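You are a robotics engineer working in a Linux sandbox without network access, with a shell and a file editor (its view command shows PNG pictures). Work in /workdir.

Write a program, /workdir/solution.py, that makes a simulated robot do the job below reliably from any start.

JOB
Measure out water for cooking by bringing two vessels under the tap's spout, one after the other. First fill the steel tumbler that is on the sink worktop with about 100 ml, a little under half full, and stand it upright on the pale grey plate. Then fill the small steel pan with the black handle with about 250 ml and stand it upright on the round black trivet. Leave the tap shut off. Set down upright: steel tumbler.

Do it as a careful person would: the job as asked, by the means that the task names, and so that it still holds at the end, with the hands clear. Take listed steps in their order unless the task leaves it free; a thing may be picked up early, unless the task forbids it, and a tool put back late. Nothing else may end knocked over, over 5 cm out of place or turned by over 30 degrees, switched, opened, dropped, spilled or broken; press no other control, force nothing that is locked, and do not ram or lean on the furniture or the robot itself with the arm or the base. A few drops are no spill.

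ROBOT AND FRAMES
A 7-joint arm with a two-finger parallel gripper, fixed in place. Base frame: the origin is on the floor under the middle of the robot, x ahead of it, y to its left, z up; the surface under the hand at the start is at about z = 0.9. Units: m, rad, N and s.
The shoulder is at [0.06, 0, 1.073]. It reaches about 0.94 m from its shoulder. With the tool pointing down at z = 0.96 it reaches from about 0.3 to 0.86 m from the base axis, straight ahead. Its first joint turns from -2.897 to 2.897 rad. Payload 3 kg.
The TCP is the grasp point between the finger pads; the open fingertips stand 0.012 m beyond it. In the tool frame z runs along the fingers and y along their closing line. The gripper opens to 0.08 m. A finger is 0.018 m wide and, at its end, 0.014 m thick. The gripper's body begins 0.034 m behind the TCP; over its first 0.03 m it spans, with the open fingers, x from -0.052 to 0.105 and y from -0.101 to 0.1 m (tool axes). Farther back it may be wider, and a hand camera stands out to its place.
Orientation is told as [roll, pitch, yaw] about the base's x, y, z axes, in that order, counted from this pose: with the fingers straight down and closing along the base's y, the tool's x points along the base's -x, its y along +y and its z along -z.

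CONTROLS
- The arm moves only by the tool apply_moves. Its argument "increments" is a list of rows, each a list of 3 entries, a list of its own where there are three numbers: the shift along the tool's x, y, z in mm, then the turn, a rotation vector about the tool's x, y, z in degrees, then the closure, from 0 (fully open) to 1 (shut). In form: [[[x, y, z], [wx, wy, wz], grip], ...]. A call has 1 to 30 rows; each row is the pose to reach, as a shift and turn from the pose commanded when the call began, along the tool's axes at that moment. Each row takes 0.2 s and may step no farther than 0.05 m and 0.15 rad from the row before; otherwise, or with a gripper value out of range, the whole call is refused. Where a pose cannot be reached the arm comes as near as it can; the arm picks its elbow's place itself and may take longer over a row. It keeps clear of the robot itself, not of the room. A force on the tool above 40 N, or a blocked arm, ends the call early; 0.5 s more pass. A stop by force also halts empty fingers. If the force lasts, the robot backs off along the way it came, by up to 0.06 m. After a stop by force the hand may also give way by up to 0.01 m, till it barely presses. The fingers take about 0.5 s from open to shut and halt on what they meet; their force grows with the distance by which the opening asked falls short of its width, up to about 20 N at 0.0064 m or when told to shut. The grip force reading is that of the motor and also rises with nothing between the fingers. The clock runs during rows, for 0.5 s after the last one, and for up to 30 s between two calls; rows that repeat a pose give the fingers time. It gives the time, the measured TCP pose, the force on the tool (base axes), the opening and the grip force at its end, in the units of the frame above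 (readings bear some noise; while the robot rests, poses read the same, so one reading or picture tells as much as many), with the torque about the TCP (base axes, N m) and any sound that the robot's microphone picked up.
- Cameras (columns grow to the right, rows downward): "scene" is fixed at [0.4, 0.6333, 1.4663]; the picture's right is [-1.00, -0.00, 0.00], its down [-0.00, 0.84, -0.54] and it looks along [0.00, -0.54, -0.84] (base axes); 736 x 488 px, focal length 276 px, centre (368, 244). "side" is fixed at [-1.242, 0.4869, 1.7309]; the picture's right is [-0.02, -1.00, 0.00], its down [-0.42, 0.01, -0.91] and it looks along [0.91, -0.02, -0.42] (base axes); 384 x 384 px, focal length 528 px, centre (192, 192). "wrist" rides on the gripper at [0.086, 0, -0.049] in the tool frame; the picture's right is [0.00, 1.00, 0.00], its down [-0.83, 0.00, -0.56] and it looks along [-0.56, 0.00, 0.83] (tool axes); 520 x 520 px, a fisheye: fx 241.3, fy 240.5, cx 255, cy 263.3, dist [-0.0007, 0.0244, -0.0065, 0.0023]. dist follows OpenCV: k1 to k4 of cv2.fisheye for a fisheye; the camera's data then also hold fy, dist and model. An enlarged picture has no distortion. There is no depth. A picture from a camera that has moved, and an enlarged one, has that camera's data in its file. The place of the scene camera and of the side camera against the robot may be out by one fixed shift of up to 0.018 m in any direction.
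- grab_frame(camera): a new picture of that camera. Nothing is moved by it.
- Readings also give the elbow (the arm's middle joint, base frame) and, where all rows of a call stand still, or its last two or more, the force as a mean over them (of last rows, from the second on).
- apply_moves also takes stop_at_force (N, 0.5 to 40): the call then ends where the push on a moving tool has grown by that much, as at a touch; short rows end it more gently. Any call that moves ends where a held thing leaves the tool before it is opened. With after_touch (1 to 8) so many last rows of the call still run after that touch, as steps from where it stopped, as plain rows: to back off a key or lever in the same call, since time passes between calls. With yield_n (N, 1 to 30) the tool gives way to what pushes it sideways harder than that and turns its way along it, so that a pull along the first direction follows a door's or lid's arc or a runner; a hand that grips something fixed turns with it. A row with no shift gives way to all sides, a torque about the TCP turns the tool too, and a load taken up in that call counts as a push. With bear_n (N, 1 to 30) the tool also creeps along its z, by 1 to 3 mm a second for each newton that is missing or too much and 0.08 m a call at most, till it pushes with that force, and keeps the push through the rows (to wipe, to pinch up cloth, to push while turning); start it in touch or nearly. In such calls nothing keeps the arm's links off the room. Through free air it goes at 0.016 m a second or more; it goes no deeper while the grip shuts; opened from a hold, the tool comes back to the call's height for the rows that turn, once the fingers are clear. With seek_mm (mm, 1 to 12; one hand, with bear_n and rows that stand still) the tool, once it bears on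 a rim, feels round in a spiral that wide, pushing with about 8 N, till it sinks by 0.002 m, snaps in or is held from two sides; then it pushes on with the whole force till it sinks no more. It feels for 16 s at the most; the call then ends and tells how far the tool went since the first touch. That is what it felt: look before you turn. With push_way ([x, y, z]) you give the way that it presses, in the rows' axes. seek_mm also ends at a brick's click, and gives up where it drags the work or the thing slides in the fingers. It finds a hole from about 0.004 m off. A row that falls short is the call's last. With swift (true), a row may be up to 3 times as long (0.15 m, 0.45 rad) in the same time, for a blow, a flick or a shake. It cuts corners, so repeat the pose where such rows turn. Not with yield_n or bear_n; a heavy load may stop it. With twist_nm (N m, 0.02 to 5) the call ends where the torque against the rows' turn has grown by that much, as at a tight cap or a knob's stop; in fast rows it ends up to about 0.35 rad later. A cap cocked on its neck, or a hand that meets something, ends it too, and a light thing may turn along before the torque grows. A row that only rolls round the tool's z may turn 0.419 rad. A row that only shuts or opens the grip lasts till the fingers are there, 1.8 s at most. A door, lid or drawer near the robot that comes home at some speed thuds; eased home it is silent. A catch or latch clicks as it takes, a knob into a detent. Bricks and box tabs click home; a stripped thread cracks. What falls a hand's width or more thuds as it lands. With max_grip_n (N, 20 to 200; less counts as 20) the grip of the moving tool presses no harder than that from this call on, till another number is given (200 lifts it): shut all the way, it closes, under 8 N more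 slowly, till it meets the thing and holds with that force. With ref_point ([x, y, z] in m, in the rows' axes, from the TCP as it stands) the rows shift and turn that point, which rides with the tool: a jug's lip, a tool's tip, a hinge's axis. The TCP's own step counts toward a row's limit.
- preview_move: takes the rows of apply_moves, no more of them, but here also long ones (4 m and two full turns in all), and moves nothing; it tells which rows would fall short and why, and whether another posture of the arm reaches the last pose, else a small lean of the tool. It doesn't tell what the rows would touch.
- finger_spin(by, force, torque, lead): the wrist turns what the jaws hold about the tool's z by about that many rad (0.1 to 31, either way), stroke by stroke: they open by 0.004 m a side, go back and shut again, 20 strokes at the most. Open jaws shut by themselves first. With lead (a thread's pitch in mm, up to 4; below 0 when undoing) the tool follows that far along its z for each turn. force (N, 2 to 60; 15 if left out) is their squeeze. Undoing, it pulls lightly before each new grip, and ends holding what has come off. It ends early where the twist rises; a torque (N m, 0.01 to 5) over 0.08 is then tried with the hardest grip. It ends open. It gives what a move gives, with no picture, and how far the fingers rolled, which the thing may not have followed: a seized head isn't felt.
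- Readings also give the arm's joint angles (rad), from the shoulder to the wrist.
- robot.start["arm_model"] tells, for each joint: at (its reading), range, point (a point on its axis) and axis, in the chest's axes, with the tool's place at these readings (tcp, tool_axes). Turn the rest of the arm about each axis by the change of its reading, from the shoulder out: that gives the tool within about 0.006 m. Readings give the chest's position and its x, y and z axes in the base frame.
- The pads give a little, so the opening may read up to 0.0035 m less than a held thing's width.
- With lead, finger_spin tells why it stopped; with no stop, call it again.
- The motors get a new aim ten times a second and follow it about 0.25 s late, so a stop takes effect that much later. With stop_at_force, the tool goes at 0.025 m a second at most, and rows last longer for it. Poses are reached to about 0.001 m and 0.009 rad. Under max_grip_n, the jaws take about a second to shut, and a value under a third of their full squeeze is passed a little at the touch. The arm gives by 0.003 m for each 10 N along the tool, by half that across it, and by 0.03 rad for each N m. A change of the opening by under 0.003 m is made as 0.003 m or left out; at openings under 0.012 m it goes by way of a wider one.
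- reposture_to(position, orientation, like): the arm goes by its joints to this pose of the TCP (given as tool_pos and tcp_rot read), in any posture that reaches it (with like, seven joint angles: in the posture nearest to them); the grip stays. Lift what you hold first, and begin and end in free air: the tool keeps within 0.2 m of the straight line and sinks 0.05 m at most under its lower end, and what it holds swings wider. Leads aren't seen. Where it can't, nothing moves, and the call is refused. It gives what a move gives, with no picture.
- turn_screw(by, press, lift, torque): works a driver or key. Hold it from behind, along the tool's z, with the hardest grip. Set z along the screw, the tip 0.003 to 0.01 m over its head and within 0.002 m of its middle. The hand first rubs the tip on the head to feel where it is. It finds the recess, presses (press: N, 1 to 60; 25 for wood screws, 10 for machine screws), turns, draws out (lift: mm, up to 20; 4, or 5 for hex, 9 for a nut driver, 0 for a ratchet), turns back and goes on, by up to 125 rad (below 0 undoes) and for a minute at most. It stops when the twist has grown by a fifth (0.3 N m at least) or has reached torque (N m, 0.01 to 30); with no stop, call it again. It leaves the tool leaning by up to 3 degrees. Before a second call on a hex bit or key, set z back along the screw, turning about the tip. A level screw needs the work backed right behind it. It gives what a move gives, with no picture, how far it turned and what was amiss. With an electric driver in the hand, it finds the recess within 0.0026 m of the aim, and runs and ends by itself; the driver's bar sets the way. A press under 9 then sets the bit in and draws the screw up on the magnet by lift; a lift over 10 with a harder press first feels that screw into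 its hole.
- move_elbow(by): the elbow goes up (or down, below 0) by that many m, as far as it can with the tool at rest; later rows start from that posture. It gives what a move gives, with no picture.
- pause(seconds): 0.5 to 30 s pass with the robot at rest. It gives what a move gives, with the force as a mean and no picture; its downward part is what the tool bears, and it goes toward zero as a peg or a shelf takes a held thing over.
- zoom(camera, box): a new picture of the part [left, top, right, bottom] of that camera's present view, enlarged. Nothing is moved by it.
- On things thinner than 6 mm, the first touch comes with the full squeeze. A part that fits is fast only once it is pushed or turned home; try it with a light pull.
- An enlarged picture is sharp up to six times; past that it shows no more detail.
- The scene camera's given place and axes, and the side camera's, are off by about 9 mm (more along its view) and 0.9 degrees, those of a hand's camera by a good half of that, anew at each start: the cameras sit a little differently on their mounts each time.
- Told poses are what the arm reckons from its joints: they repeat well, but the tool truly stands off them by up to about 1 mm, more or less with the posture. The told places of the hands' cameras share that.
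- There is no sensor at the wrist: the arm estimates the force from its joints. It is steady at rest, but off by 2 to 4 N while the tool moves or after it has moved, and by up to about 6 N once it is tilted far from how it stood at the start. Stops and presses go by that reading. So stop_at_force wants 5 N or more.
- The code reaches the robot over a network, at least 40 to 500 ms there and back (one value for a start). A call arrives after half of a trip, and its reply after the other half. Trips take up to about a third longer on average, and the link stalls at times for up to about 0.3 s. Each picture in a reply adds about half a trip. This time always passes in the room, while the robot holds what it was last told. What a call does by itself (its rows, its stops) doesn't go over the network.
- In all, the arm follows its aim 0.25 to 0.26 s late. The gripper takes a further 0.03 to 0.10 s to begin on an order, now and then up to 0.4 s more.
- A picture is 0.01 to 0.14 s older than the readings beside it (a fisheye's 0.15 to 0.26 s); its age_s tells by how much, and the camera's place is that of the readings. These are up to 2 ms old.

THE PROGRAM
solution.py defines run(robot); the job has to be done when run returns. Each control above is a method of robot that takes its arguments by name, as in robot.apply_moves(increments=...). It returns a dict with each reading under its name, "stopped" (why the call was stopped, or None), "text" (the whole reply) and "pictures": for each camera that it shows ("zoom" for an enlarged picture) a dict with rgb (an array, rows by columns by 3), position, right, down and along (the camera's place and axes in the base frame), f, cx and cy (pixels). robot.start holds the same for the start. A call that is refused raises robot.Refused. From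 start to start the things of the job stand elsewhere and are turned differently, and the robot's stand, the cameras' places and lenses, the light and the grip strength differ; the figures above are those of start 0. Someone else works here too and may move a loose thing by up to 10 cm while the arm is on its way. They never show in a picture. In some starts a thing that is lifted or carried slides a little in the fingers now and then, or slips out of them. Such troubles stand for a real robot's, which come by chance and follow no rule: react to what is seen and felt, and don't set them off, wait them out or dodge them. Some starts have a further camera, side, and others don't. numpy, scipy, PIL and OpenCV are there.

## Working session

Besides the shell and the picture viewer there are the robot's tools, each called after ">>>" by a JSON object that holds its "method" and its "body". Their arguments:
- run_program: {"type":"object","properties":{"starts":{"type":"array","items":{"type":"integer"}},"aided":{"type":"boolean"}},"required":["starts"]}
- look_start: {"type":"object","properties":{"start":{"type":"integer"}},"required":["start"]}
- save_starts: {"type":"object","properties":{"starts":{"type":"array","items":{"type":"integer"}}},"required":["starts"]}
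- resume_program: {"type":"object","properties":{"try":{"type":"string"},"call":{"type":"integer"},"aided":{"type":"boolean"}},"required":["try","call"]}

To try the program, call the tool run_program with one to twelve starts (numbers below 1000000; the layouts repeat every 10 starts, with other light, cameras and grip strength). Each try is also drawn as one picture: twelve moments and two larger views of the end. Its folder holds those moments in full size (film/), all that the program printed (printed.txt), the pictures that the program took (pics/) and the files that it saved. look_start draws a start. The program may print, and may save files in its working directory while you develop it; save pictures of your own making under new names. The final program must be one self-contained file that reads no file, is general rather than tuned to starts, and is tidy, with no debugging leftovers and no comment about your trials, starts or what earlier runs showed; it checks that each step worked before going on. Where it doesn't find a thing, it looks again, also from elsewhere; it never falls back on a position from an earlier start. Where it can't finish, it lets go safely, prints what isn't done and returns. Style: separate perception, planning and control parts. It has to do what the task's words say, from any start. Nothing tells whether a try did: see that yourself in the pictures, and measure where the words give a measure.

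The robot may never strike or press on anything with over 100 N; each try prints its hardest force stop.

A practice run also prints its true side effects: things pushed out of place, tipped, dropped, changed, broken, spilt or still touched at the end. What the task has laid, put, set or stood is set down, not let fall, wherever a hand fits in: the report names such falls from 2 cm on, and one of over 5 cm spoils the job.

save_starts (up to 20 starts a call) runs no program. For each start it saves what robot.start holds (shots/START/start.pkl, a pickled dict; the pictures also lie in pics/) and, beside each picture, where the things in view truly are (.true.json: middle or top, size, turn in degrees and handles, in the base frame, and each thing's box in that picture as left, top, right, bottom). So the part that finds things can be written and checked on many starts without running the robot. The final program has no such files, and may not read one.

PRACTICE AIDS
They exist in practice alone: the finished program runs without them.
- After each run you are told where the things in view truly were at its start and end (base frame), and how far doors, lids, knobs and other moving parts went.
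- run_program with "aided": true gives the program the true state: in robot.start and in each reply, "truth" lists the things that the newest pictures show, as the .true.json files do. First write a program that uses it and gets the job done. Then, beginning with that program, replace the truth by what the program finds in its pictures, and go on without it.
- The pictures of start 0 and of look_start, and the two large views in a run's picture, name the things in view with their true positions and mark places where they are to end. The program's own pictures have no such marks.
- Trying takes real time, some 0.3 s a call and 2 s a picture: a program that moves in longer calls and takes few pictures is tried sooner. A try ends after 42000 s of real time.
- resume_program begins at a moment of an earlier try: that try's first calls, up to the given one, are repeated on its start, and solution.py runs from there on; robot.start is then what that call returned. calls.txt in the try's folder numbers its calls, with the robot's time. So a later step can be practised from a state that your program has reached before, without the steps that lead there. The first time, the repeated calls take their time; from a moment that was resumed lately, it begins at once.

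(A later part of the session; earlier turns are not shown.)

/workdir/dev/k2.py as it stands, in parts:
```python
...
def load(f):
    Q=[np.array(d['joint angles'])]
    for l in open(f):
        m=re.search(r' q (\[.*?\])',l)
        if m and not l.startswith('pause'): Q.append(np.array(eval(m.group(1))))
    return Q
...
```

```bash
cd /workdir; cat src/d_plan.py
```

```text
# ---------------------------------------------------------------- planning

# Spheres (x, y, z, radius) in the tool's frame round the hand and its camera.
HAND_SPHERES = (
    [(0, 0, z, 0.052) for z in (-0.245, -0.2, -0.16)]
    + [(0, 0, -0.125, 0.048), (-0.012, -0.065, -0.122, 0.026), (0.012, -0.065, -0.122, 0.026)]
    + [(0, y, z, r) for y in np.linspace(-0.082, 0.082, 7)
       for z, r in ((-0.054, 0.023), (-0.082, 0.028))]
    + [(-0.036, 0, -0.07, 0.022), (-0.036, 0, -0.09, 0.022)]
    + [(0.05, 0, -0.088, 0.014), (0.07, 0, -0.076, 0.014), (0.093, 0, -0.06, 0.021)])


class Kinematics:
    """The arm's chain, for many postures at once."""

    def __init__(self, start):
        model, chest = start["arm_model"], np.array(start["chest position"])
        self.rest = np.array(model["at"])
        self.low, self.high = np.array(model["range"]).T
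        self.points = np.array(model["point"]) + chest
        self.axes = np.array(model["axis"]) / length(model["axis"])[:, None]
        self.tcp = np.array(model["tcp"]) + chest
        self.tool = Rotation.from_matrix(np.array(model["tool_axes"]).T).as_matrix()

    def forward(self, q):
        """TCP, tool axes, and each joint's point and axis."""
        rot, shift = np.tile(np.eye(3), (len(q), 1, 1)), np.zeros((len(q), 3))
        points, axes = [], []
        for j, (point, axis) in enumerate(zip(self.points, self.axes)):
            points.append(rot @ point + shift)
            axes.append(rot @ axis)
            rot = rot @ turn(axis, q[:, j] - self.rest[j])
            shift = points[-1] - rot @ point
        return (rot @ self.tcp + shift, rot @ self.tool,
                np.stack(points, 1), np.stack(axes, 1))

    def follow(self, q, poses):
        """The least change of joints that reaches the poses, as the arm
        itself picks it, and how far each stays short."""
        goal = tool_axes(poses)
        for _ in range(3):
            tcp, tool, points, axes = self.forward(q)
            twist = np.cross(tool, goal, axis=1).sum(2) / 2
            error = np.concatenate([poses[:, :3] - tcp, 0.3 * twist], 1)
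            jac = np.concatenate([np.cross(axes, tcp[:, None] - points), 0.3 * axes], 2)
            square = jac.transpose(0, 2, 1) @ jac + 2e-5 * np.eye(6)
            step = (jac @ np.linalg.solve(square, error[..., None]))[..., 0]
            step /= np.maximum(1, np.abs(step).max(1) / 0.4)[:, None]
            q = np.clip(q + step, self.low, self.high)
        return q, length(error)

    def upright(self, q, pose):
        """The posture for the same pose with the elbow straight up."""
        q = q[None].copy()
        for _ in range(30):
            q[0, 2] -= np.clip(q[0, 2], -0.15, 0.15)
            q, _ = self.follow(q, pose[None])
        return q[0]

    def spheres(self, q, on_tool):
        """Centres and radii of spheres round the elbow, forearm and wrist,
        followed by those that ride on the tool."""
        tcp, tool, points, axes = self.forward(q)
        wrist, along, across = points[:, 4], axes[:, 4], axes[:, 5]
        motor = tcp - 0.207 * tool[:, :, 2]
        links = [(points[:, 3], 0.09), (points[:, 2], 0.075), ((wrist + motor) / 2, 0.054)]
        links += [(wrist - back * along + side * across, r) for back, side, r in (
            (0.3, 0, 0.065), (0.22, 0, 0.063), (0.17, 0.045, 0.05), (0.115, 0.08, 0.042),
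            (0.06, 0.085, 0.045), (0, 0.08, 0.056), (0, 0.04, 0.056), (0, -0.005, 0.056))]
        centres = np.concatenate([np.stack([c for c, _ in links], 1),
                                  tcp[:, None] + on_tool[:, :3] @ tool.transpose(0, 2, 1)], 1)
        return centres, np.r_[[r for _, r in links], on_tool[:, 3]]


def finger_spheres(opening):
    return [(0, side * (opening / 2 + y), z, 0.01) for side in (-1, 1)
            for y, z in ((0.007, 0.003), (0.012, -0.012), (0.017, -0.026))]


def load_spheres(vessel, pose):
    """Spheres in the tool's frame round a vessel that is held at this pose."""
    if vessel.handle:
        spheres = [(*(0.036 * level(a) + 0.036 * UP), 0.039) for a in rad(np.arange(0, 360, 45))]
        spheres += [(-reach, 0, z, r) for reach, z, r in np.linspace(*vessel.handle, 5)]
    else:
        spheres = [(0, 0, 0.03, 0.035), (0, 0, 0.066, 0.04)]
    spheres = np.array(spheres)
    centres = vessel.frame.out(spheres[:, :3]) + vessel.foot * UP
    return np.c_[(centres - pose[:3]) @ tool_axes(pose), spheres[:, 3]]


class Room:
    """What there is to keep clear of: walls, worktop, rods and round things."""

    def __init__(self, sink, things, without=()):
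        self.sink = sink
        self.things = [thing for thing in things if thing.name not in without]
        chains = {
            "spout": (sink.out(SPOUT), 0.014),
            "column": (sink.out([(0, 0, TOP), (0, 0, 0.975)]), 0.025),
            "hub": (sink.out([(0, 0, LEVER_HUB[2]), LEVER_HUB]), 0.018),
            "lever": (sink.out([LEVER_HUB, LEVER_HUB + 0.1 * UP]), 0.015),
            "stream": (sink.out([OUTLET, OUTLET - 0.4 * UP]), 0.005),
            "rail": (sink.out(TOWEL_RAIL), 0.02),
            "pole": (np.array(ROBOT_POLE), 0.03)}
        for thing in self.things:
            if thing.handle:
                ends = [(-reach, 0, thing.foot + z) for reach, z, _ in thing.handle]
                chains[thing.name] = (thing.frame.out(ends), thing.handle[-1][2])
        rods = [(a, b - a, r) for name, (chain, r) in chains.items() if name not in without
                for a, b in zip(chain, chain[1:])]
        self.starts, self.spans, self.radii = map(np.array, zip(*rods))

    def distances(self, points):
        """Each point's distance to the surfaces, the rods and the things."""
        u, v, z = np.moveaxis(self.sink.into(points), -1, 0)
        (u0, v0), (u1, v1), _ = BASIN
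        inside = np.maximum(np.minimum.reduce([u - u0, u1 - u, v - v0, v1 - v]), 0)
        top = np.where(inside > 0, np.hypot(inside, np.maximum(z - TOP, 0)), z - TOP)
        surfaces = np.minimum.reduce([top, z - BASIN_FLOOR, BACK_WALL - u, v - SIDE_WALL])
        along = points @ self.spans.T - (self.starts * self.spans).sum(1)
        share = np.clip(along / length(self.spans) ** 2, 0, 1)
        square = ((points ** 2).sum(-1)[..., None] - 2 * points @ self.starts.T
                  + length(self.starts) ** 2
                  - 2 * share * along + (share * length(self.spans)) ** 2)
        rods = (np.sqrt(np.maximum(square, 0)) - self.radii).min(-1)
        things = np.ones_like(z)
        for thing in self.things:
            out = length(points[..., :2] - thing.place[:2]) - thing.radius
            up = z - thing.foot - thing.height
            things = np.minimum(things, np.where((out > 0) & (up > 0), np.hypot(out, up),
                                                 np.maximum(out, up)))
        return np.stack([surfaces, rods, things])


class Planner:
    """Picks among ways of doing a step, and bends the route that leads there,
    by playing the arm's motion through."""

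    ROUTE_STEPS, LEG_STEPS = 24, 3
    TOUCH = -0.006               # the spheres are a little larger than the arm

    def __init__(self, kinematics):
        self.kinematics = kinematics
        self.random = np.random.default_rng(0)

    def routes(self, here, goals, bends):
        t = np.linspace(0, 1, self.ROUTE_STEPS + 1)[1:, None]
        return (here + t * (goals[:, None] - here)
                + 3 * t * (1 - t) * ((1 - t) * bends[:, :1] + t * bends[:, 1:]))

    def play(self, q, paths, room, hand, load):
        """The joints at the end, the cost and the least clearance of paths."""
        kin, on_tool = self.kinematics, np.concatenate([hand, load])
        cost, least = np.zeros(len(q)), np.ones(len(q))
        self.log = []  # DEV
        for poses in paths.swapaxes(0, 1):
            before = q
            q, short = kin.follow(q, poses)
            centres, radii = kin.spheres(q, on_tool)
            gaps = room.distances(centres) - radii
            margins = np.minimum(q - kin.low, kin.high - q)
            travel = length(q - before)
            sideways = q[:, 2]  # DEV
            cost += (8 * np.exp(-np.maximum(gaps, -0.05) / 0.011).sum((0, 2))
                     + 5 * np.exp(-margins / 0.06).sum(1) + 2 * travel + 20 * travel ** 2
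                     + (q[:, 2] / 0.9) ** 4 + 2000 * short)
            least = np.minimum(least, gaps[..., :len(radii) - len(load)].min((0, 2)))
            least[short > 0.003] = -1
            self.log.append((gaps[..., :len(radii) - len(load)], sideways))  # DEV
        self.logs.append(self.log)  # DEV
        return q, cost, least

    def best(self, q, here, options, rooms, hand, load):
        """The route to the first pose of the best option, and that option.
        The first room holds for the route, the second for the option."""
        options = np.array(options)
        options[..., 3] += (here[3] + wrap(options[:, :1, 3] - here[3]) - options[:, :1, 3])
        unwound = options.copy()
        unwound[..., 3] -= 2 * np.pi * np.sign(options[:, :1, 3] - here[3])
        options = np.concatenate([options, unwound[np.abs(options[:, 0, 3] - here[3]) > 1.2]])
        spread = np.array([0.1, 0.1, 0.07, 0.6, 0.0 if len(load) else 0.5])
        inward = -level(np.arctan2(here[1], here[0]))
        seeds = [np.r_[by, 0, 0] for by in (0 * UP, 0.12 * UP, 0.06 * UP + 0.15 * inward)]
        plain = len(options) * len(seeds)
        picks = np.arange(plain + 200) % len(options)
        bends = np.array(seeds)[np.arange(plain + 200) // len(options) % 3, None].repeat(2, 1)
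        bends[plain:] += self.random.normal(size=(200, 2, 5)) * spread
        for scale in (0.7, 0.5, 0.3, 0.2, 0.0):
            self.logs = []  # DEV
            routes = self.routes(here, options[picks, 0], bends)
            ends, cost, least = self.play(np.tile(q, (len(picks), 1)), routes, rooms[0], hand, load)
            if options.shape[1] > 1:
                legs = [np.linspace(a, b, self.LEG_STEPS + 1)[1:] for a, b in
                        zip(options[picks].swapaxes(0, 1), options[picks].swapaxes(0, 1)[1:])]
                ends, more, less = self.play(ends, np.concatenate(legs).swapaxes(0, 1),
                                             rooms[1], hand, load)
                cost, least = cost + 2 * more, np.minimum(least, less)
            cost += 10 * ends[:, 2] ** 2 + 1000 * (least < self.TOUCH)
            order = np.argsort(cost)
            first, route, option = order[0], routes[order[0]], options[picks[order[0]]]
            kept = np.resize(order[:10], 120)
            picks, bends = picks[kept], bends[kept]
            picks[90:] = np.clip(picks[90:] + self.random.integers(-4, 5, 30), 0, len(options) - 1)
            bends[10:] += self.random.normal(size=(110, 2, 5)) * spread * scale
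        G = np.array([g[:, first] for l in self.logs for g, _ in l]); S = np.array([w[first] for l in self.logs for _, w in l])  # DEV
        print('   plan cost %.1f clear %.3f' % (cost[first], least[first]), 'at', [int(i) for i in np.unravel_index(G.argmin(), G.shape)], 'swivel %.2f end %.2f' % (np.abs(S).max(), S[-1]), np.round(option[-1, :3], 3), np.round(np.degrees(option[-1, 3:])), np.round(ends[first], 2))  # DEV
        if least[first] < self.TOUCH:
            raise Trouble("no clear way for the arm")
        return route, option


def lever_grips(sink, angle):
    """Ways to take the lever: from the front and right, under the spout's arch."""
    point = LEVER_HUB + LEVER_ARM * np.array([-np.sin(angle), 0, np.cos(angle)])
    grips = [sink.pose(point, yaw, lean) for yaw in (25, 30, 35, 40) for lean in (65, 70, 75, 80)]
    return [[shifted(grip, -0.06 * tool_axes(grip)[:, 2]), grip] for grip in grips]


def vessel_grips(vessel):
    """Ways to take a vessel, from a hover over it. The pan is taken by the
    root of its handle, which then bears on the back of the hand; the tumbler
    from the side, under its lip."""
    if vessel.handle:
        grip = vessel.frame.pose((-0.1, 0, vessel.foot + 0.063), 180, -20)
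        return [[shifted(grip, 0.11 * UP), shifted(grip, 0.03 * UP), grip]]
    options = []
    for yaw in np.arctan2(vessel.place[1], vessel.place[0]) + rad(np.arange(-90, 91, 10)):
        grip = np.r_[vessel.place + 0.075 * UP - 0.003 * level(yaw), yaw, rad(25)]
        behind = shifted(grip, -0.025 * level(yaw))
        options.append([shifted(behind, 0.1 * UP), behind, grip])
    return options


def fill_poses(sink, vessel):
    """Ways to bring a held vessel under the outlet: beside it, then under it."""
    options = []
    for heading in np.arange(-60, 61, 10):
        ahead = level(rad(heading))
        for height in (0.94, 0.97):
            if vessel.handle:
                point, yaw, lean = OUTLET - 0.12 * ahead, heading + 180, -28
            else:
                point, yaw, lean = OUTLET - 0.011 * ahead, heading, 50
            under = sink.pose((*point[:2], height), yaw, lean)
            back = 0.085 if vessel.handle else 0.06
            options.append([shifted(under, -back * sink.axes @ ahead), under])
    return options


def stand_poses(vessel, support):
    """Ways to stand a held vessel on the middle of its support, from a hover."""
    options = []
    for heading in np.arctan2(support.place[1], support.place[0]) + rad(np.arange(-120, 121, 10)):
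        stood = replace(vessel, frame=Frame(*support.place[:2], heading),
                        foot=support.foot + support.floor)
        if vessel.handle:
            pose = stood.frame.pose((-0.1, 0, stood.foot + 0.063), 180, -24)
        else:
            pose = stood.frame.pose((-0.003, 0, stood.foot + 0.075), 0, 25)
        options.append([shifted(pose, 0.05 * UP), pose])
    return options
```

```bash
cd /workdir; cat src/e_control.py src/spy.py src/stub.py
```

```text
# ----------------------------------------------------------------- control

class Arm:
    """Moves the tool and keeps the latest readings."""

    ROW_TIME, MOST_ROWS = 0.2, 30

    def __init__(self, robot):
        self.robot = robot
        self.read(robot.start)
        self.pose = np.r_[self.position, robot.start["tcp_rot"][2], 0.0]
        self.closure = float(np.clip(1 - self.opening / 0.08, 0, 1))
        self.aim = self.position, self.axes

    def read(self, reply):
        self.position = np.array(reply["tool_pos"], float)
        self.axes = Rotation.from_euler("xyz", reply["tcp_rot"]).as_matrix() @ TOOL_DOWN
        self.q = np.array(reply["joint angles"], float)
        self.force = np.array(reply["wrist_force"], float)
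        self.opening, self.time = reply["grip_width"], reply["time_s"]
        return reply

    def send(self, positions, axes, **how):
        """Run rows through these places of the tool. Tells why they stopped."""
        origin, basis = self.aim
        shifts = (positions - origin) @ basis * 1000
        turns = Rotation.from_matrix(basis.T @ axes).as_rotvec(degrees=True)
        rows = [[s.tolist(), t.tolist(), self.closure] for s, t in zip(shifts, turns)]
        stopped = self.read(self.robot.apply_moves(increments=rows, **how))["stopped"]
        self.aim = (self.position, self.axes) if stopped else (positions[-1], axes[-1])
        return stopped

    def move(self, path, speed=0.2, **how):
        """Go through the poses, easing in and out. Tells whether it got there."""
        path = np.concatenate([[self.pose], np.reshape(path, (-1, 5))])
        steps = np.diff(path, axis=0)
        times = np.maximum(length(steps[:, :3]) / speed, length(steps[:, 3:]) / 0.6)
        times = np.r_[0, np.cumsum(times + 1e-6)]
        calls = int(np.ceil(times[-1] / self.ROW_TIME / (self.MOST_ROWS - 2)))
        for begin in np.arange(calls) * times[-1] / calls:
            count = int(np.ceil(times[-1] / calls / self.ROW_TIME)) + 2
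            ramp = np.minimum(np.minimum(np.arange(count) + 1, count - np.arange(count)), 3)
            when = begin + np.cumsum(ramp) / ramp.sum() * times[-1] / calls
            poses = np.stack([np.interp(when, times, part) for part in path.T], 1)
            stopped = self.send(poses[:, :3], tool_axes(poses), **how)
            misses = (length(poses[:, :3] - self.position)
                      + 0.1 * length(length(tool_axes(poses) - self.axes)))
            self.aim = self.position, self.axes
            if stopped or misses[-1] > 0.012:
                self.pose = np.r_[self.position, poses[misses.argmin(), 3:]]
                return False
            self.pose = poses[-1]
        return True

    def reposture(self, q):
        """Take another posture for the same pose."""
        x, y, z, yaw, lean = self.pose.tolist()
        self.read(self.robot.reposture_to(position=[x, y, z], like=q.tolist(),
                                          orientation=[0.0, -lean, wrap(yaw)]))
        self.aim = self.position, self.axes

    def grip(self, opening):
        """Set the fingers, and tell the opening that they come to."""
        self.closure = 1 - opening / 0.08
        self.send(self.aim[0][None], self.aim[1][None])
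        return self.opening

    def swing(self, hub, axis, angle):
        """Turn the tool's aim slowly about a line."""
        count = int(abs(angle) / 0.025) + 1
        turns = turn(axis, np.linspace(0, angle, count + 1)[1:])
        self.send(hub + turns @ (self.aim[0] - hub), turns @ self.aim[1])

    def relax(self):
        """Take the place where the tool stands as its pose."""
        self.pose = np.r_[self.position, self.pose[3:]]

    def wait(self, seconds):
        self.read(self.robot.pause(seconds=seconds))

    def picture(self):
        return View(self.robot.grab_frame(camera="wrist")["pictures"]["wrist"], self.axes)


import pickle, time as _time


class Spy:
    """Development wrapper: logs calls and saves pictures."""
    def __init__(self, robot):
        self.robot, self.start, self.Refused = robot, robot.start, robot.Refused
        self.truth, self.n, self.t0, self.tag = {}, 0, _time.time(), ''
        self.note('start', robot.start, {})

    def note(self, name, o, kw):
        extra = {k: v for k, v in kw.items() if k != 'increments'}
        if 'tool_pos' not in o:
            print('  #%d %s (%.0fs) %s' % (self.n, name, _time.time() - self.t0, extra))
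            o = dict({k: v for k, v in self.last.items() if k not in ('pictures', 'truth', 'text')}, **o)
        else:
            self.last = o
            print('  #%d %s t %.1f (%.0fs) p %s r %s F %s T %s w %s %s q %s %s %s' % (
            self.n, name[:5], o['time_s'], _time.time() - self.t0, o['tool_pos'], o['tcp_rot'], o['wrist_force'], o['ft_torque'], o['grip_width'],
            o['finger_force'], np.round(o['joint angles'], 2).tolist(), extra or '', o.get('stopped') or ''))
        for line in o['text'].split('\n'):
            if any(w in line for w in ('sound', 'hear', 'short', 'thud', 'micro')): print('      TEXT', line)
        for t in o.get('truth') or []:
            old = self.truth.get(t['name'])
            self.truth[t['name']] = t
            if old and (np.abs(np.subtract(old['centre'], t['centre'])).max() > 0.0025 or abs(old.get('now', 0) - t.get('now', 0)) > 0.05 or abs(old.get('tilt', 0) - t.get('tilt', 0)) > 1):
                from scipy.spatial.transform import Rotation as R
                axes = R.from_euler('xyz', o['tcp_rot']).as_matrix() @ TOOL_DOWN
                print('      TRUE', t['name'], t['centre'], 'tilt', t.get('tilt'), 'yaw', t.get('yaw'), 'now', t.get('now'), 'in tool', np.round((np.array(t['centre']) - o['tool_pos']) @ axes, 3))
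        if o.get('pictures'):
            pickle.dump(dict(o, tag=self.tag, known=dict(self.truth)), open('p%03d.pkl' % self.n, 'wb'))
        self.n += 1

    def __getattr__(self, name):
        def call(**kw):
            o = getattr(self.robot, name)(**kw)
            self.note(name, o, kw)
            return o
        return call


TRUE_NAMES = {"steel tumbler": "steel tumbler", "pan": "milk pan", "plate": "side plate", "trivet": "trivet"}


def true_thing(truth, shape):
    t = truth[TRUE_NAMES[shape.name]]
    c = np.array(t["centre"])
    heading = 0.0
    if shape.handle:
        heading = rad(t["yaw"]) + np.pi
        c = np.array(t["handles"][0]) + 0.16 * level(heading)
    return replace(shape, frame=Frame(c[0], c[1], heading), foot=t["foot_top_z"][0])


def true_sink(truth):
    t = truth.get("tap spout")
    d = np.subtract(t["pivot"], t["handles"][0])
    return Frame(t["pivot"][0], t["pivot"][1], round(np.arctan2(d[1], d[0]) / rad(45)) * rad(45))


SURVEY = [((-0.36, 0.25, 1.22), 90, 0), ((-0.38, 0.42, 1.2), 0, 0), ((-0.36, 0.28, 1.22), -80, 0), ((-0.35, 0.15, 1.17), -35, 5)]


class Job:
    def __init__(self, robot):
        self.robot = robot
        self.arm = Arm(robot)
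        self.planner = Planner(Kinematics(robot.start))
        self.things, self.load = {}, np.zeros((0, 4))
        self.sink = spot_sink([View(robot.start["pictures"]["wrist"], self.arm.axes)])[0]
        self.lever = 0.0
        self.clutter()

    def clutter(self):
        for name, (u, v), r, h in (("bottle", (0, 0.4), 0.04, 0.225), ("mixer", (-0.11, 0.89), 0.11, 0.39), ("sponge", (0, 0.29), 0.05, 0.035)):
            self.things[name] = Thing(name, r, h, frame=Frame(*self.sink.out((u, v, 0))[:2], 0))

    def go(self, options, without=(), speed=0.2):
        hand = np.array(HAND_SPHERES + finger_spheres(self.arm.opening))
        for _ in range(3):
            rooms = [Room(self.sink, self.things.values(), names) for names in ((), without)]
            if abs(self.arm.q[2]) > 0.2 and not len(self.load):
                kin = self.planner.kinematics
                q = kin.upright(self.arm.q, self.arm.pose)
                centres, radii = kin.spheres(np.linspace(self.arm.q, q, 6), hand)
                gap = (rooms[0].distances(centres) - radii).min()
                print('   upright', np.round(q, 2), 'gap %.3f dev %.3f' % (gap, length(kin.forward(np.linspace(self.arm.q, q, 6))[0] - self.arm.position).max()))
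                if gap > 0.025:
                    self.arm.reposture(q)
            route, option = self.planner.best(self.arm.q, self.arm.pose, options, rooms, hand, self.load)
            if self.arm.move(route, speed):
                return option
        raise Trouble("the arm was held up on its way")

    def look(self, tag):
        self.robot.tag = tag
        print(tag)
        view = self.arm.picture()
        for shape in (TUMBLER, PAN, PLATE, TRIVET):
            if TRUE_NAMES[shape.name] in self.robot.truth and shape.name != getattr(self, 'held', None):
                self.things[shape.name] = true_thing(self.robot.truth, shape)
        return view

    def zoom(self, view, point, half, tag):
        self.robot.tag = tag
        x, y = np.clip(view.project(point)[0], half, 519 - half).astype(int).tolist()
        self.robot.zoom(camera="wrist", box=[x - half, y - half, x + half, y + half])

    def survey(self):
        for i, spec in enumerate(SURVEY):
            self.go([[self.sink.pose(*spec)]])
            view = self.look('survey%d' % i)
        self.sink = true_sink(self.robot.truth)
        self.clutter()
        self.look_at_stream('dry')

    def look_at_stream(self, tag):
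        self.go([[self.sink.pose(*SURVEY[-1])]])
        view = self.look('stream_' + tag)
        for _ in range(2 if tag == 'wet' else 1):
            self.zoom(view, self.sink.out(OUTLET - 0.18 * UP), 70, 'zstream_' + tag)

    def lever_angle(self):
        u, _, z = self.sink.into(self.arm.position) - LEVER_HUB
        return np.arctan2(-u, z)

    def turn_lever(self, goal):
        arm = self.arm
        arm.grip(0.04)
        hover, grip = self.go(lever_grips(self.sink, self.lever), without=("lever", "hub"))
        self.look('lever')
        arm.move(grip, 0.05, stop_at_force=10)
        self.look('levergrip')
        arm.grip(0.0)
        hub, axis = self.sink.out(LEVER_HUB), -self.sink.axes[:, 1]
        zero = self.lever_angle() - self.lever
        asked = self.lever
        for _ in range(5):
            miss = goal - self.lever
            if abs(miss) < rad(0.4) or abs(asked - self.lever) > rad(5.5):
                break
            arm.swing(hub, axis, miss)
            asked += miss
            self.lever = self.lever_angle() - zero
            print('lever asked %.1f is %.1f' % (np.degrees(asked), np.degrees(self.lever)))
        arm.swing(hub, axis, (self.lever - asked) * 0.7)
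        arm.grip(0.04)
        arm.relax()
        arm.move(shifted(arm.pose, hover[:3] - grip[:3]), 0.1)
        self.look('leverafter')

    def pick(self, name):
        arm = self.arm
        arm.grip(0.056 if name == "pan" else 0.08)
        for _ in range(3):
            before = self.things[name].place
            option = self.go(vessel_grips(self.things[name]), without=(name,))
            self.look('hover_' + name)
            if length(self.things[name].place - before) < 0.003:
                break
        arm.move(option[1], 0.1)
        self.look('near_' + name)
        arm.move(option[2], 0.05, stop_at_force=10)
        arm.grip(0.0)
        self.look('gripped_' + name)
        vessel = self.things.pop(name)
        self.held = name
        self.load = load_spheres(vessel, arm.pose)
        arm.move(shifted(arm.pose, 0.04 * UP), 0.05)
        self.look('lifted_' + name)
        return vessel

    def fill(self, vessel, amount):
        arm = self.arm
        beside, under = self.go(fill_poses(self.sink, vessel), without=("stream",), speed=0.15)
        self.look('beside_' + vessel.name)
        arm.move(under, 0.15)
        began, samples = arm.time - 0.55, []
        while True:
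            arm.wait(0.5)
            samples.append((arm.time, -arm.force[2]))
            if len(samples) < 4:
                continue
            t, f = np.array(samples).T
            flow = np.polyfit(t, f, 1)[0] / 0.00981
            trip = np.median(np.diff(t)) - 1.0
            left = amount / max(flow, 0.1) - (arm.time - began) - trip - 0.65
            if left < trip + 1.0 or arm.time - began > 90:
                break
        print('flow %.2f left %.2f' % (flow, left))
        _time.sleep(min(max(left, 0), 3))
        arm.move(beside, 0.15)
        print('in stream %.2f' % (arm.time - 0.55 - began))
        self.look('filled_' + vessel.name)

    def stand(self, vessel, support):
        arm = self.arm
        for _ in range(3):
            before = self.things[support].place
            hover, pose = self.go(stand_poses(vessel, self.things[support]), without=(support,), speed=0.15)
            self.robot.tag = 'scene_over_' + support
            self.robot.grab_frame(camera='scene')
            self.look('over_' + support)
            if length(self.things[support].place - before) < 0.003:
                break
        arm.move(shifted(pose, 0.02 * UP), 0.08)
        arm.move(shifted(pose, -0.015 * UP), 0.02, stop_at_force=7)
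        arm.grip(0.056 if vessel.handle else 0.08)
        self.load, self.held = np.zeros((0, 4)), None
        back = shifted(arm.pose, 0.03 * UP if vessel.handle else -0.025 * level(arm.pose[3]))
        arm.move([back, shifted(back, 0.1 * UP)], 0.1)
        self.look('stood_' + vessel.name)
        c = self.things[vessel.name].place
        self.go([[np.r_[c + 0.18 * UP + 0.075 * level(yaw), yaw, 0]] for yaw in rad(np.arange(0, 360, 30))])
        view = self.look('level_' + vessel.name)
        self.zoom(view, c + 0.06 * UP, 110 if vessel.handle else 80, 'zlevel_' + vessel.name)


def run(robot):
    job = Job(Spy(robot))
    job.survey()
    job.turn_lever(rad(6.5))
    job.look_at_stream('wet')
    for name, amount, support in (("steel tumbler", 100, "plate"), ("pan", 250, "trivet")):
        vessel = job.pick(name)
        job.fill(vessel, amount)
        job.stand(vessel, support)
    job.turn_lever(rad(-1.5))
    job.look_at_stream('shut')
```

```bash
cd /workdir; cat dev/see0.py; cat dev/t1.py; cat dev/mont.py; cat dev/fk.sh
```

```text
class View:
    """A picture and its camera. A hand camera's view also holds the tool's
    axes, in which the error of its mount stays the same."""

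    def __init__(self, picture, tool=None):
        self.rgb = np.asarray(picture["rgb"])
        self.data = picture
        self.tool = tool
        self.shade = cv2.GaussianBlur(np.log(self.rgb + np.float32(12)), (0, 0), 0.7)

    def camera(self, mount):
        position = np.array(self.data["position"], float)
        axes = np.array([self.data[k] for k in ("right", "down", "along")], float).T
        if self.tool is None or mount is None:
            return position, axes
        twist = Rotation.from_rotvec(self.tool @ mount[3:]).as_matrix()
        return position + self.tool @ mount[:3], twist @ axes

    def project(self, points, mount=None):
        """Pixels of points, and which of them lie in the picture."""
        position, axes = self.camera(mount)
        data, rays = self.data, points - position
        x, y, z = np.moveaxis(rays @ axes, -1, 0)
        off = np.hypot(x, y) + 1e-9
        angle = np.arctan2(off, z)
        if data.get("model") == "fisheye":
            bent = angle * np.polyval([*data["dist"][::-1], 1], angle ** 2)
            seen = angle < 1.05
        else:
            bent, seen = np.tan(np.minimum(angle, 1.4)), angle < 1.4
        pixels = np.stack([data["cx"] + data["f"] * bent * x / off,
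                           data["cy"] + data.get("fy", data["f"]) * bent * y / off], -1)
        seen &= ((pixels > 2) & (pixels < np.array(self.rgb.shape[1::-1]) - 3)).all(-1)
        if self.tool is not None:
            seen &= rays @ self.tool[:, 2] > -0.3 * (rays @ self.tool[:, 0])
        return pixels, seen

    def sample(self, image, pixels):
        """The image at a two-dimensional array of pixels."""
        return cv2.remap(image, pixels.astype(np.float32), None, cv2.INTER_LINEAR,
                         borderMode=cv2.BORDER_REPLICATE)


class Grid:
    """Cells on level planes, for seeing the pictures as if from above."""

    def __init__(self, frame, low, high, step):
        self.step = step
        u, v = (np.arange(a, b, step) for a, b in zip(low, high))
        self.cells = frame.out(np.stack(np.meshgrid(u, v, 0.0, indexing="ij"), -1)[:, :, 0])

    def edges(self, views, height, mount=None):
        """Each cell's edge as a complex number of twice the normal's angle,
        near 1 in size where all views that see the cell agree on it."""
        total, count = 0, 0
        for view in views:
            pixels, seen = view.project(self.cells + height * UP, mount)
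            image = cv2.GaussianBlur(view.sample(view.shade, pixels), (0, 0), 0.9)
            du, dv = np.gradient(image, axis=(0, 1))
            tensor = ((du + 1j * dv) ** 2).mean(-1)
            total = total + seen * tensor / (np.abs(tensor) + EDGE_FLOOR ** 2)
            count = count + seen
        return total / np.maximum(count, min(len(views), 2))

    def match(self, edges, points, normals):
        """How well an outline fits the edges, with its origin at each cell."""
        cells = np.round(points / self.step).astype(int)
        half = np.abs(cells).max()
        stamp = np.zeros((2 * half + 1,) * 2, complex)
        np.add.at(stamp, tuple((cells + half).T), (normals @ [1, 1j]) ** 2 / len(cells))
        return sum(cv2.filter2D(np.float32(part(edges)), -1, np.float32(part(stamp)),
                                borderType=cv2.BORDER_CONSTANT) for part in (np.real, np.imag))


EDGE_FLOOR = 0.03


def rounded_box(low, high, corner, step=0.006):
    """Points and normals round a box with rounded corners, in the plane."""
    (u0, v0), (u1, v1) = np.add(low, corner), np.subtract(high, corner)
    hubs = np.array([(u1, v1), (u0, v1), (u0, v0), (u1, v0)])
    points, normals = [], []
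    for i, hub in enumerate(hubs):
        arc = level(np.pi / 2 * (i + np.arange(0, 1, step / (1.57 * corner))))[:, :2]
        side, normal = hubs[(i + 1) % 4] - hub, level(np.pi / 2 * (i + 1))[:2]
        along = np.arange(0, 1, step / np.linalg.norm(side))[:, None]
        points += [hub + corner * arc, hub + corner * normal + along * side]
        normals += [arc, np.tile(normal, (len(along), 1))]
    return np.concatenate(points), np.concatenate(normals)


FLANGE = ((-0.458, -0.243), (0.04, 0.243), 0.015)
BASIN = ((-0.422, -0.205), (-0.06, 0.205), 0.04)
BACK_WALL, FRONT_EDGE, SIDE_WALL = 0.057, -0.548, -0.303


def spot_sink(views):
    """The sink's frame, roughly, and how well its outline fitted."""
    grid = Grid(Frame(0, 0, 0), (-0.6, -1.2), (1.5, 1.2), 0.007)
    edges = sum(grid.edges([view], TOP) for view in views)
    edges = cv2.GaussianBlur(edges.real, (0, 0), 1.2) + 1j * cv2.GaussianBlur(edges.imag, (0, 0), 1.2)
    rim = rounded_box((FRONT_EDGE, SIDE_WALL), (BACK_WALL, 0.7), 0.004)
    rim = [part[rim[0][:, 1] < 0.4] for part in rim]
    points, normals = map(np.concatenate, zip(rounded_box(*FLANGE), rounded_box(*BASIN), rim))
    best = []
    for heading in rad(np.arange(-100, 101, 2.0)):
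        axes = turn(UP, heading)[:2, :2]
        fit = grid.match(edges, points @ axes.T, normals @ axes.T)
        fit[grid.cells @ level(heading) < -FRONT_EDGE] = 0
        cell = grid.cells.reshape(-1, 3)[fit.argmax()]
        best.append((fit.max(), cell[0], cell[1], heading))
    score, *place = max(best)
    return Frame(*place), score, np.array(best)
import pickle,time
from lib0 import rpy2R
exec(open('p0_head.py').read()); exec(open('see0.py').read())
TAPS={1:(0.788,-0.189,0),3:(0.788,-0.239,0),7:(0.788,-0.239,0),9:(0.788,-0.239,0),0:(0.838,-0.238,45),2:(0.838,-0.238,45),5:(0.838,-0.238,45),4:(0.838,-0.188,45),8:(0.888,-0.188,45),6:(0.888,-0.238,45)}
def truesink(s):
    u,v,y=TAPS[s%10]; o=turn(UP,rad(y))@[u,v,0]; return Frame(o[0],o[1],rad(y))
if __name__=='__main__':
  for s in range(20):
    d=pickle.load(open(f'../shots/{s}/start.pkl','rb')); P=d['pictures']; T=truesink(s)
    out=''
    for vs in ([View(P['scene']),View(P['wrist'],rpy2R(d['tcp_rot']))],[View(P['scene'])],[View(P['wrist'],rpy2R(d['tcp_rot']))]):
        t=time.time(); F,sc,b=spot_sink(vs)
        far=b[np.abs(b[:,3]-F.heading)>0.2,0].max()
        out+=' | %s %5.1f sc %.2f 2nd %.2f'%(np.round(T.into(F.origin)[:2]*1000),np.degrees(F.heading-T.heading),sc,far)
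    print(s,out,'%.1fs'%(time.time()-t))
import sys,cv2,numpy as np
out=sys.argv[1]; cols=int(sys.argv[2]); H=int(sys.argv[3]); ims=[]
for f in sys.argv[4:]:
    im=cv2.imread(f); im=cv2.resize(im,(int(im.shape[1]*H/im.shape[0]),H),interpolation=cv2.INTER_AREA if im.shape[0]>H else cv2.INTER_CUBIC)
    cv2.putText(im,'/'.join(f.split('/')[-3:]).replace('pics/','').replace('.png',''),(4,16),0,0.5,(0,255,255),1); ims.append(im)
W=max(i.shape[1] for i in ims)
ims=[np.pad(i,((0,0),(0,W-i.shape[1]),(0,0))) for i in ims]
while len(ims)%cols: ims.append(np.zeros_like(ims[0]))
cv2.imwrite(out,np.vstack([np.hstack(ims[i:i+cols]) for i in range(0,len(ims),cols)]))
python3 /workdir/dev/fake.py "$@" | grep -v '^  #' | grep -E -A1 'plan|====|TROUBLE' | grep -v '^--' | paste -s | sed 's/   plan/\nplan/g; s/=====/\n=====/g'
```

```bash
cd /workdir; cat > dev/ls.py <<'E'
import pickle,glob,sys
for f in sorted(glob.glob(sys.argv[1]+'/p*.pkl')):
    d=pickle.load(open(f,'rb')); print(f.split('/')[-1],d.get('tag'),list(d['pictures']),d.get('tool_pos'))
E
python3 dev/ls.py runs/008_start1; ls runs/008_start1 | head -80 | tr '\n' ' '; ls runs/008_start1/pics | tr '\n' ' '; cat dev/lib0.py
```

```text
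p000.pkl  ['scene', 'wrist', 'side'] [0.4211, -0.2422, 1.227]
p002.pkl survey0 ['wrist'] [0.4253, 0.0578, 1.2202]
p004.pkl survey1 ['wrist'] [0.4063, 0.2286, 1.1999]
p007.pkl survey2 ['wrist'] [0.4258, 0.088, 1.2205]
p009.pkl survey3 ['wrist'] [0.4358, -0.0422, 1.1707]
p012.pkl stream_dry ['wrist'] [0.4383, -0.0391, 1.1706]
p013.pkl zstream_dry ['zoom'] [0.4383, -0.0391, 1.1706]
p016.pkl lever ['wrist'] [0.7434, -0.2847, 1.0606]
p018.pkl levergrip ['wrist'] [0.7879, -0.2537, 1.0381]
p024.pkl leverafter ['wrist'] [0.7326, -0.2848, 1.0625]
p027.pkl stream_wet ['wrist'] [0.4362, -0.0406, 1.1702]
p028.pkl zstream_wet ['zoom'] [0.4362, -0.0406, 1.1702]
p029.pkl zstream_wet ['zoom'] [0.4362, -0.0406, 1.1702]
p032.pkl hover_steel tumbler ['wrist'] [0.6505, 0.0712, 1.075]
p034.pkl near_steel tumbler ['wrist'] [0.6501, 0.0707, 0.9746]
p037.pkl gripped_steel tumbler ['wrist'] [0.6468, 0.096, 0.9751]
p039.pkl lifted_steel tumbler ['wrist'] [0.6466, 0.0964, 1.0148]
p041.pkl beside_steel tumbler ['wrist'] [0.5349, -0.2242, 0.971]
p051.pkl filled_steel tumbler ['wrist'] [0.5361, -0.2242, 0.9695]
p053.pkl scene_over_plate ['scene'] [0.6016, 0.327, 1.031]
p054.pkl over_plate ['wrist'] [0.6016, 0.327, 1.031]
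p059.pkl stood_steel tumbler ['wrist'] [0.6094, 0.303, 1.0803]
p062.pkl level_steel tumbler ['wrist'] [0.563, 0.3938, 1.0853]
p063.pkl zlevel_steel tumbler ['zoom'] [0.563, 0.3938, 1.0853]
p066.pkl hover_pan ['wrist'] [0.3994, 0.1404, 1.0746]
p068.pkl near_pan ['wrist'] [0.3995, 0.1402, 0.9923]
p071.pkl gripped_pan ['wrist'] [0.4001, 0.1398, 0.9633]
p073.pkl lifted_pan ['wrist'] [0.3999, 0.1399, 1.0024]
p075.pkl beside_pan ['wrist'] [0.4957, -0.0112, 0.9692]
p095.pkl filled_pan ['wrist'] [0.495, -0.0118, 0.9705]
p097.pkl scene_over_trivet ['scene'] [0.2756, 0.3932, 1.0307]
p098.pkl over_trivet ['wrist'] [0.2756, 0.3932, 1.0307]
p103.pkl stood_pan ['wrist'] [0.2755, 0.3926, 1.108]
p106.pkl level_pan ['wrist'] [0.3145, 0.4215, 1.0975]
p107.pkl zlevel_pan ['zoom'] [0.3145, 0.4215, 1.0975]
p111.pkl lever ['wrist'] [0.7302, -0.2897, 1.0506]
p113.pkl levergrip ['wrist'] [0.779, -0.2531, 1.0378]
p123.pkl leverafter ['wrist'] [0.7413, -0.2878, 1.0489]
p125.pkl stream_shut ['wrist'] [0.4383, -0.039, 1.171]
p126.pkl zstream_shut ['zoom'] [0.4383, -0.039, 1.171]
calls.txt film film.png p000.pkl p002.pkl p004.pkl p007.pkl p009.pkl p012.pkl p013.pkl p016.pkl p018.pkl p024.pkl p027.pkl p028.pkl p029.pkl p032.pkl p034.pkl p037.pkl p039.pkl p041.pkl p051.pkl p053.pkl p054.pkl p059.pkl p062.pkl p063.pkl p066.pkl p068.pkl p071.pkl p073.pkl p075.pkl p095.pkl p097.pkl p098.pkl p103.pkl p106.pkl p107.pkl p111.pkl p113.pkl p123.pkl p125.pkl p126.pkl pics printed.txt solution.py 000_scene.json 000_scene.png 000_side.json 000_side.png 000_wrist.json 000_wrist.png 003_wrist.json 003_wrist.png 006_wrist.json 006_wrist.png 010_wrist.json 010_wrist.png 012_wrist.json 012_wrist.png 016_wrist.json 016_wrist.png 017_zoom.json 017_zoom.png 021_wrist.json 021_wrist.png 023_wrist.json 023_wrist.png 031_wrist.json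 031_wrist.png 035_wrist.json 035_wrist.png 036_zoom.json 036_zoom.png 037_zoom.json 037_zoom.png 041_wrist.json 041_wrist.png 043_wrist.json 043_wrist.png 047_wrist.json 047_wrist.png 049_wrist.json 049_wrist.png 053_wrist.json 053_wrist.png 065_wrist.json 065_wrist.png 068_scene.json 068_scene.png 069_wrist.json 069_wrist.png 075_wrist.json 075_wrist.png 079_wrist.json 079_wrist.png 080_zoom.json 080_zoom.png 084_wrist.json 084_wrist.png 086_wrist.json 086_wrist.png 090_wrist.json 090_wrist.png 092_wrist.json 092_wrist.png 095_wrist.json 095_wrist.png 118_wrist.json 118_wrist.png 121_scene.json 121_scene.png 122_wrist.json 122_wrist.png 127_wrist.json 127_wrist.png 131_wrist.json 131_wrist.png 132_zoom.json 132_zoom.png 137_wrist.json 137_wrist.png 139_wrist.json 139_wrist.png 151_wrist.json 151_wrist.png 153_wrist.json 153_wrist.png 154_zoom.json 154_zoom.png import numpy as np, cv2, pickle, json
from scipy.spatial.transform import Rotation as Rot
R0=np.diag([-1.,1.,-1.])
def rpy2R(r): return Rot.from_euler('xyz',r).as_matrix()@R0
def R2rpy(R): return Rot.from_matrix(R@R0).as_euler('xyz')
def Rz(a): return Rot.from_euler('z',a).as_matrix()
def toolR(heading,tilt,spin=0.):
    """fingers lean by tilt from straight down toward heading; spin 0: camera on the low/near side"""
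    return Rz(heading)@Rot.from_euler('y',-tilt).as_matrix()@R0@Rz(spin)
class Arm:
    def __init__(s,robot):
        s.r=robot; s.last=robot.start; s.grip=1-min(1,robot.start['grip_width']/0.08); s.sync(); s.log=[]
    def sync(s):
        s.p=np.array(s.last['tool_pos'],float); s.R=rpy2R(s.last['tcp_rot'])
    def note(s,tag,o):
        print(tag,'t',o.get('time_s'),'p',o.get('tool_pos'),'r',o.get('tcp_rot'),'F',o.get('wrist_force'),'T',o.get('ft_torque'),'w',o.get('grip_width'),o.get('finger_force'),'q',o.get('joint angles'),'stop',o.get('stopped'))
    def rows(s,poses,**kw):
        inc=[]
        for p,R,g in poses:
            inc.append([(s.R.T@(p-s.p)*1000).tolist(),np.degrees(Rot.from_matrix(s.R.T@R).as_rotvec()).tolist(),float(g)])
        o=s.r.apply_moves(increments=inc,**kw); s.last=o; s.grip=poses[-1][2]
        if o['stopped']: s.sync(); print('STOPPED',o['text'])
        else: s.p,s.R=np.array(poses[-1][0],float),poses[-1][1]
        return o
    def move(s,p=None,R=None,g=None,v=0.15,w=0.6,hold=0,tag='move',**kw):
        p=s.p if p is None else np.array(p,float); R=s.R if R is None else R; g=s.grip if g is None else g
        rv=Rot.from_matrix(s.R.T@R).as_rotvec()
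        n=int(max(1,np.ceil(np.linalg.norm(p-s.p)/(v*0.2)),np.ceil(np.linalg.norm(rv)/(w*0.2))))
        P=[(s.p+(p-s.p)*i/n,s.R@Rot.from_rotvec(rv*i/n).as_matrix(),g) for i in range(1,n+1)]
        P+=[P[-1]]*hold
        for i in range(0,len(P),30):
            o=s.rows(P[i:i+30],**kw)
            if o['stopped']: break
        s.note(tag,o); return o
    def repost(s,p,R,like=None):
        kw={} if like is None else dict(like=[float(x) for x in like])
        o=s.r.reposture_to(position=[float(x) for x in p],orientation=R2rpy(R).tolist(),**kw); s.last=o; s.sync(); s.note('repost',o); return o
    def save(s,name,o):
        pickle.dump(o,open(name+'.pkl','wb')); return o
def project(cam,P):
    d=np.asarray(P,float)-cam['position']; x=d@np.asarray(cam['right']); y=d@np.asarray(cam['down']); z=d@np.asarray(cam['along'])
    if cam.get('model')=='fisheye':
        r=np.hypot(x,y)+1e-12; t=np.arctan2(r,z); k=cam['dist']; t2=t*t
        td=t*(1+t2*(k[0]+t2*(k[1]+t2*(k[2]+t2*k[3]))))
        return np.stack([cam['cx']+cam['f']*td*x/r,cam['cy']+cam['fy']*td*y/r],-1)
    return np.stack([cam['cx']+cam['f']*x/z,cam['cy']+cam.get('fy',cam['f'])*y/z],-1)
def zoom_at(robot,cam,name,P,half):
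    c=project(cam,P); H,W=cam['rgb'].shape[:2]
    x=int(np.clip(c[0],half,W-half)); y=int(np.clip(c[1],half,H-half))
    return robot.zoom(camera=name,box=[x-half,y-half,x+half,y+half])
def tr(o,name):
    for t in o.get('truth') or []:
        if t['name']==name: return t
def short(o,*names):
    for n in names:
        t=tr(o,n)
        if t: print('   TRUE',{k:v for k,v in t.items() if k not in ('moves','axis','pivot','shut_open','box')})
```

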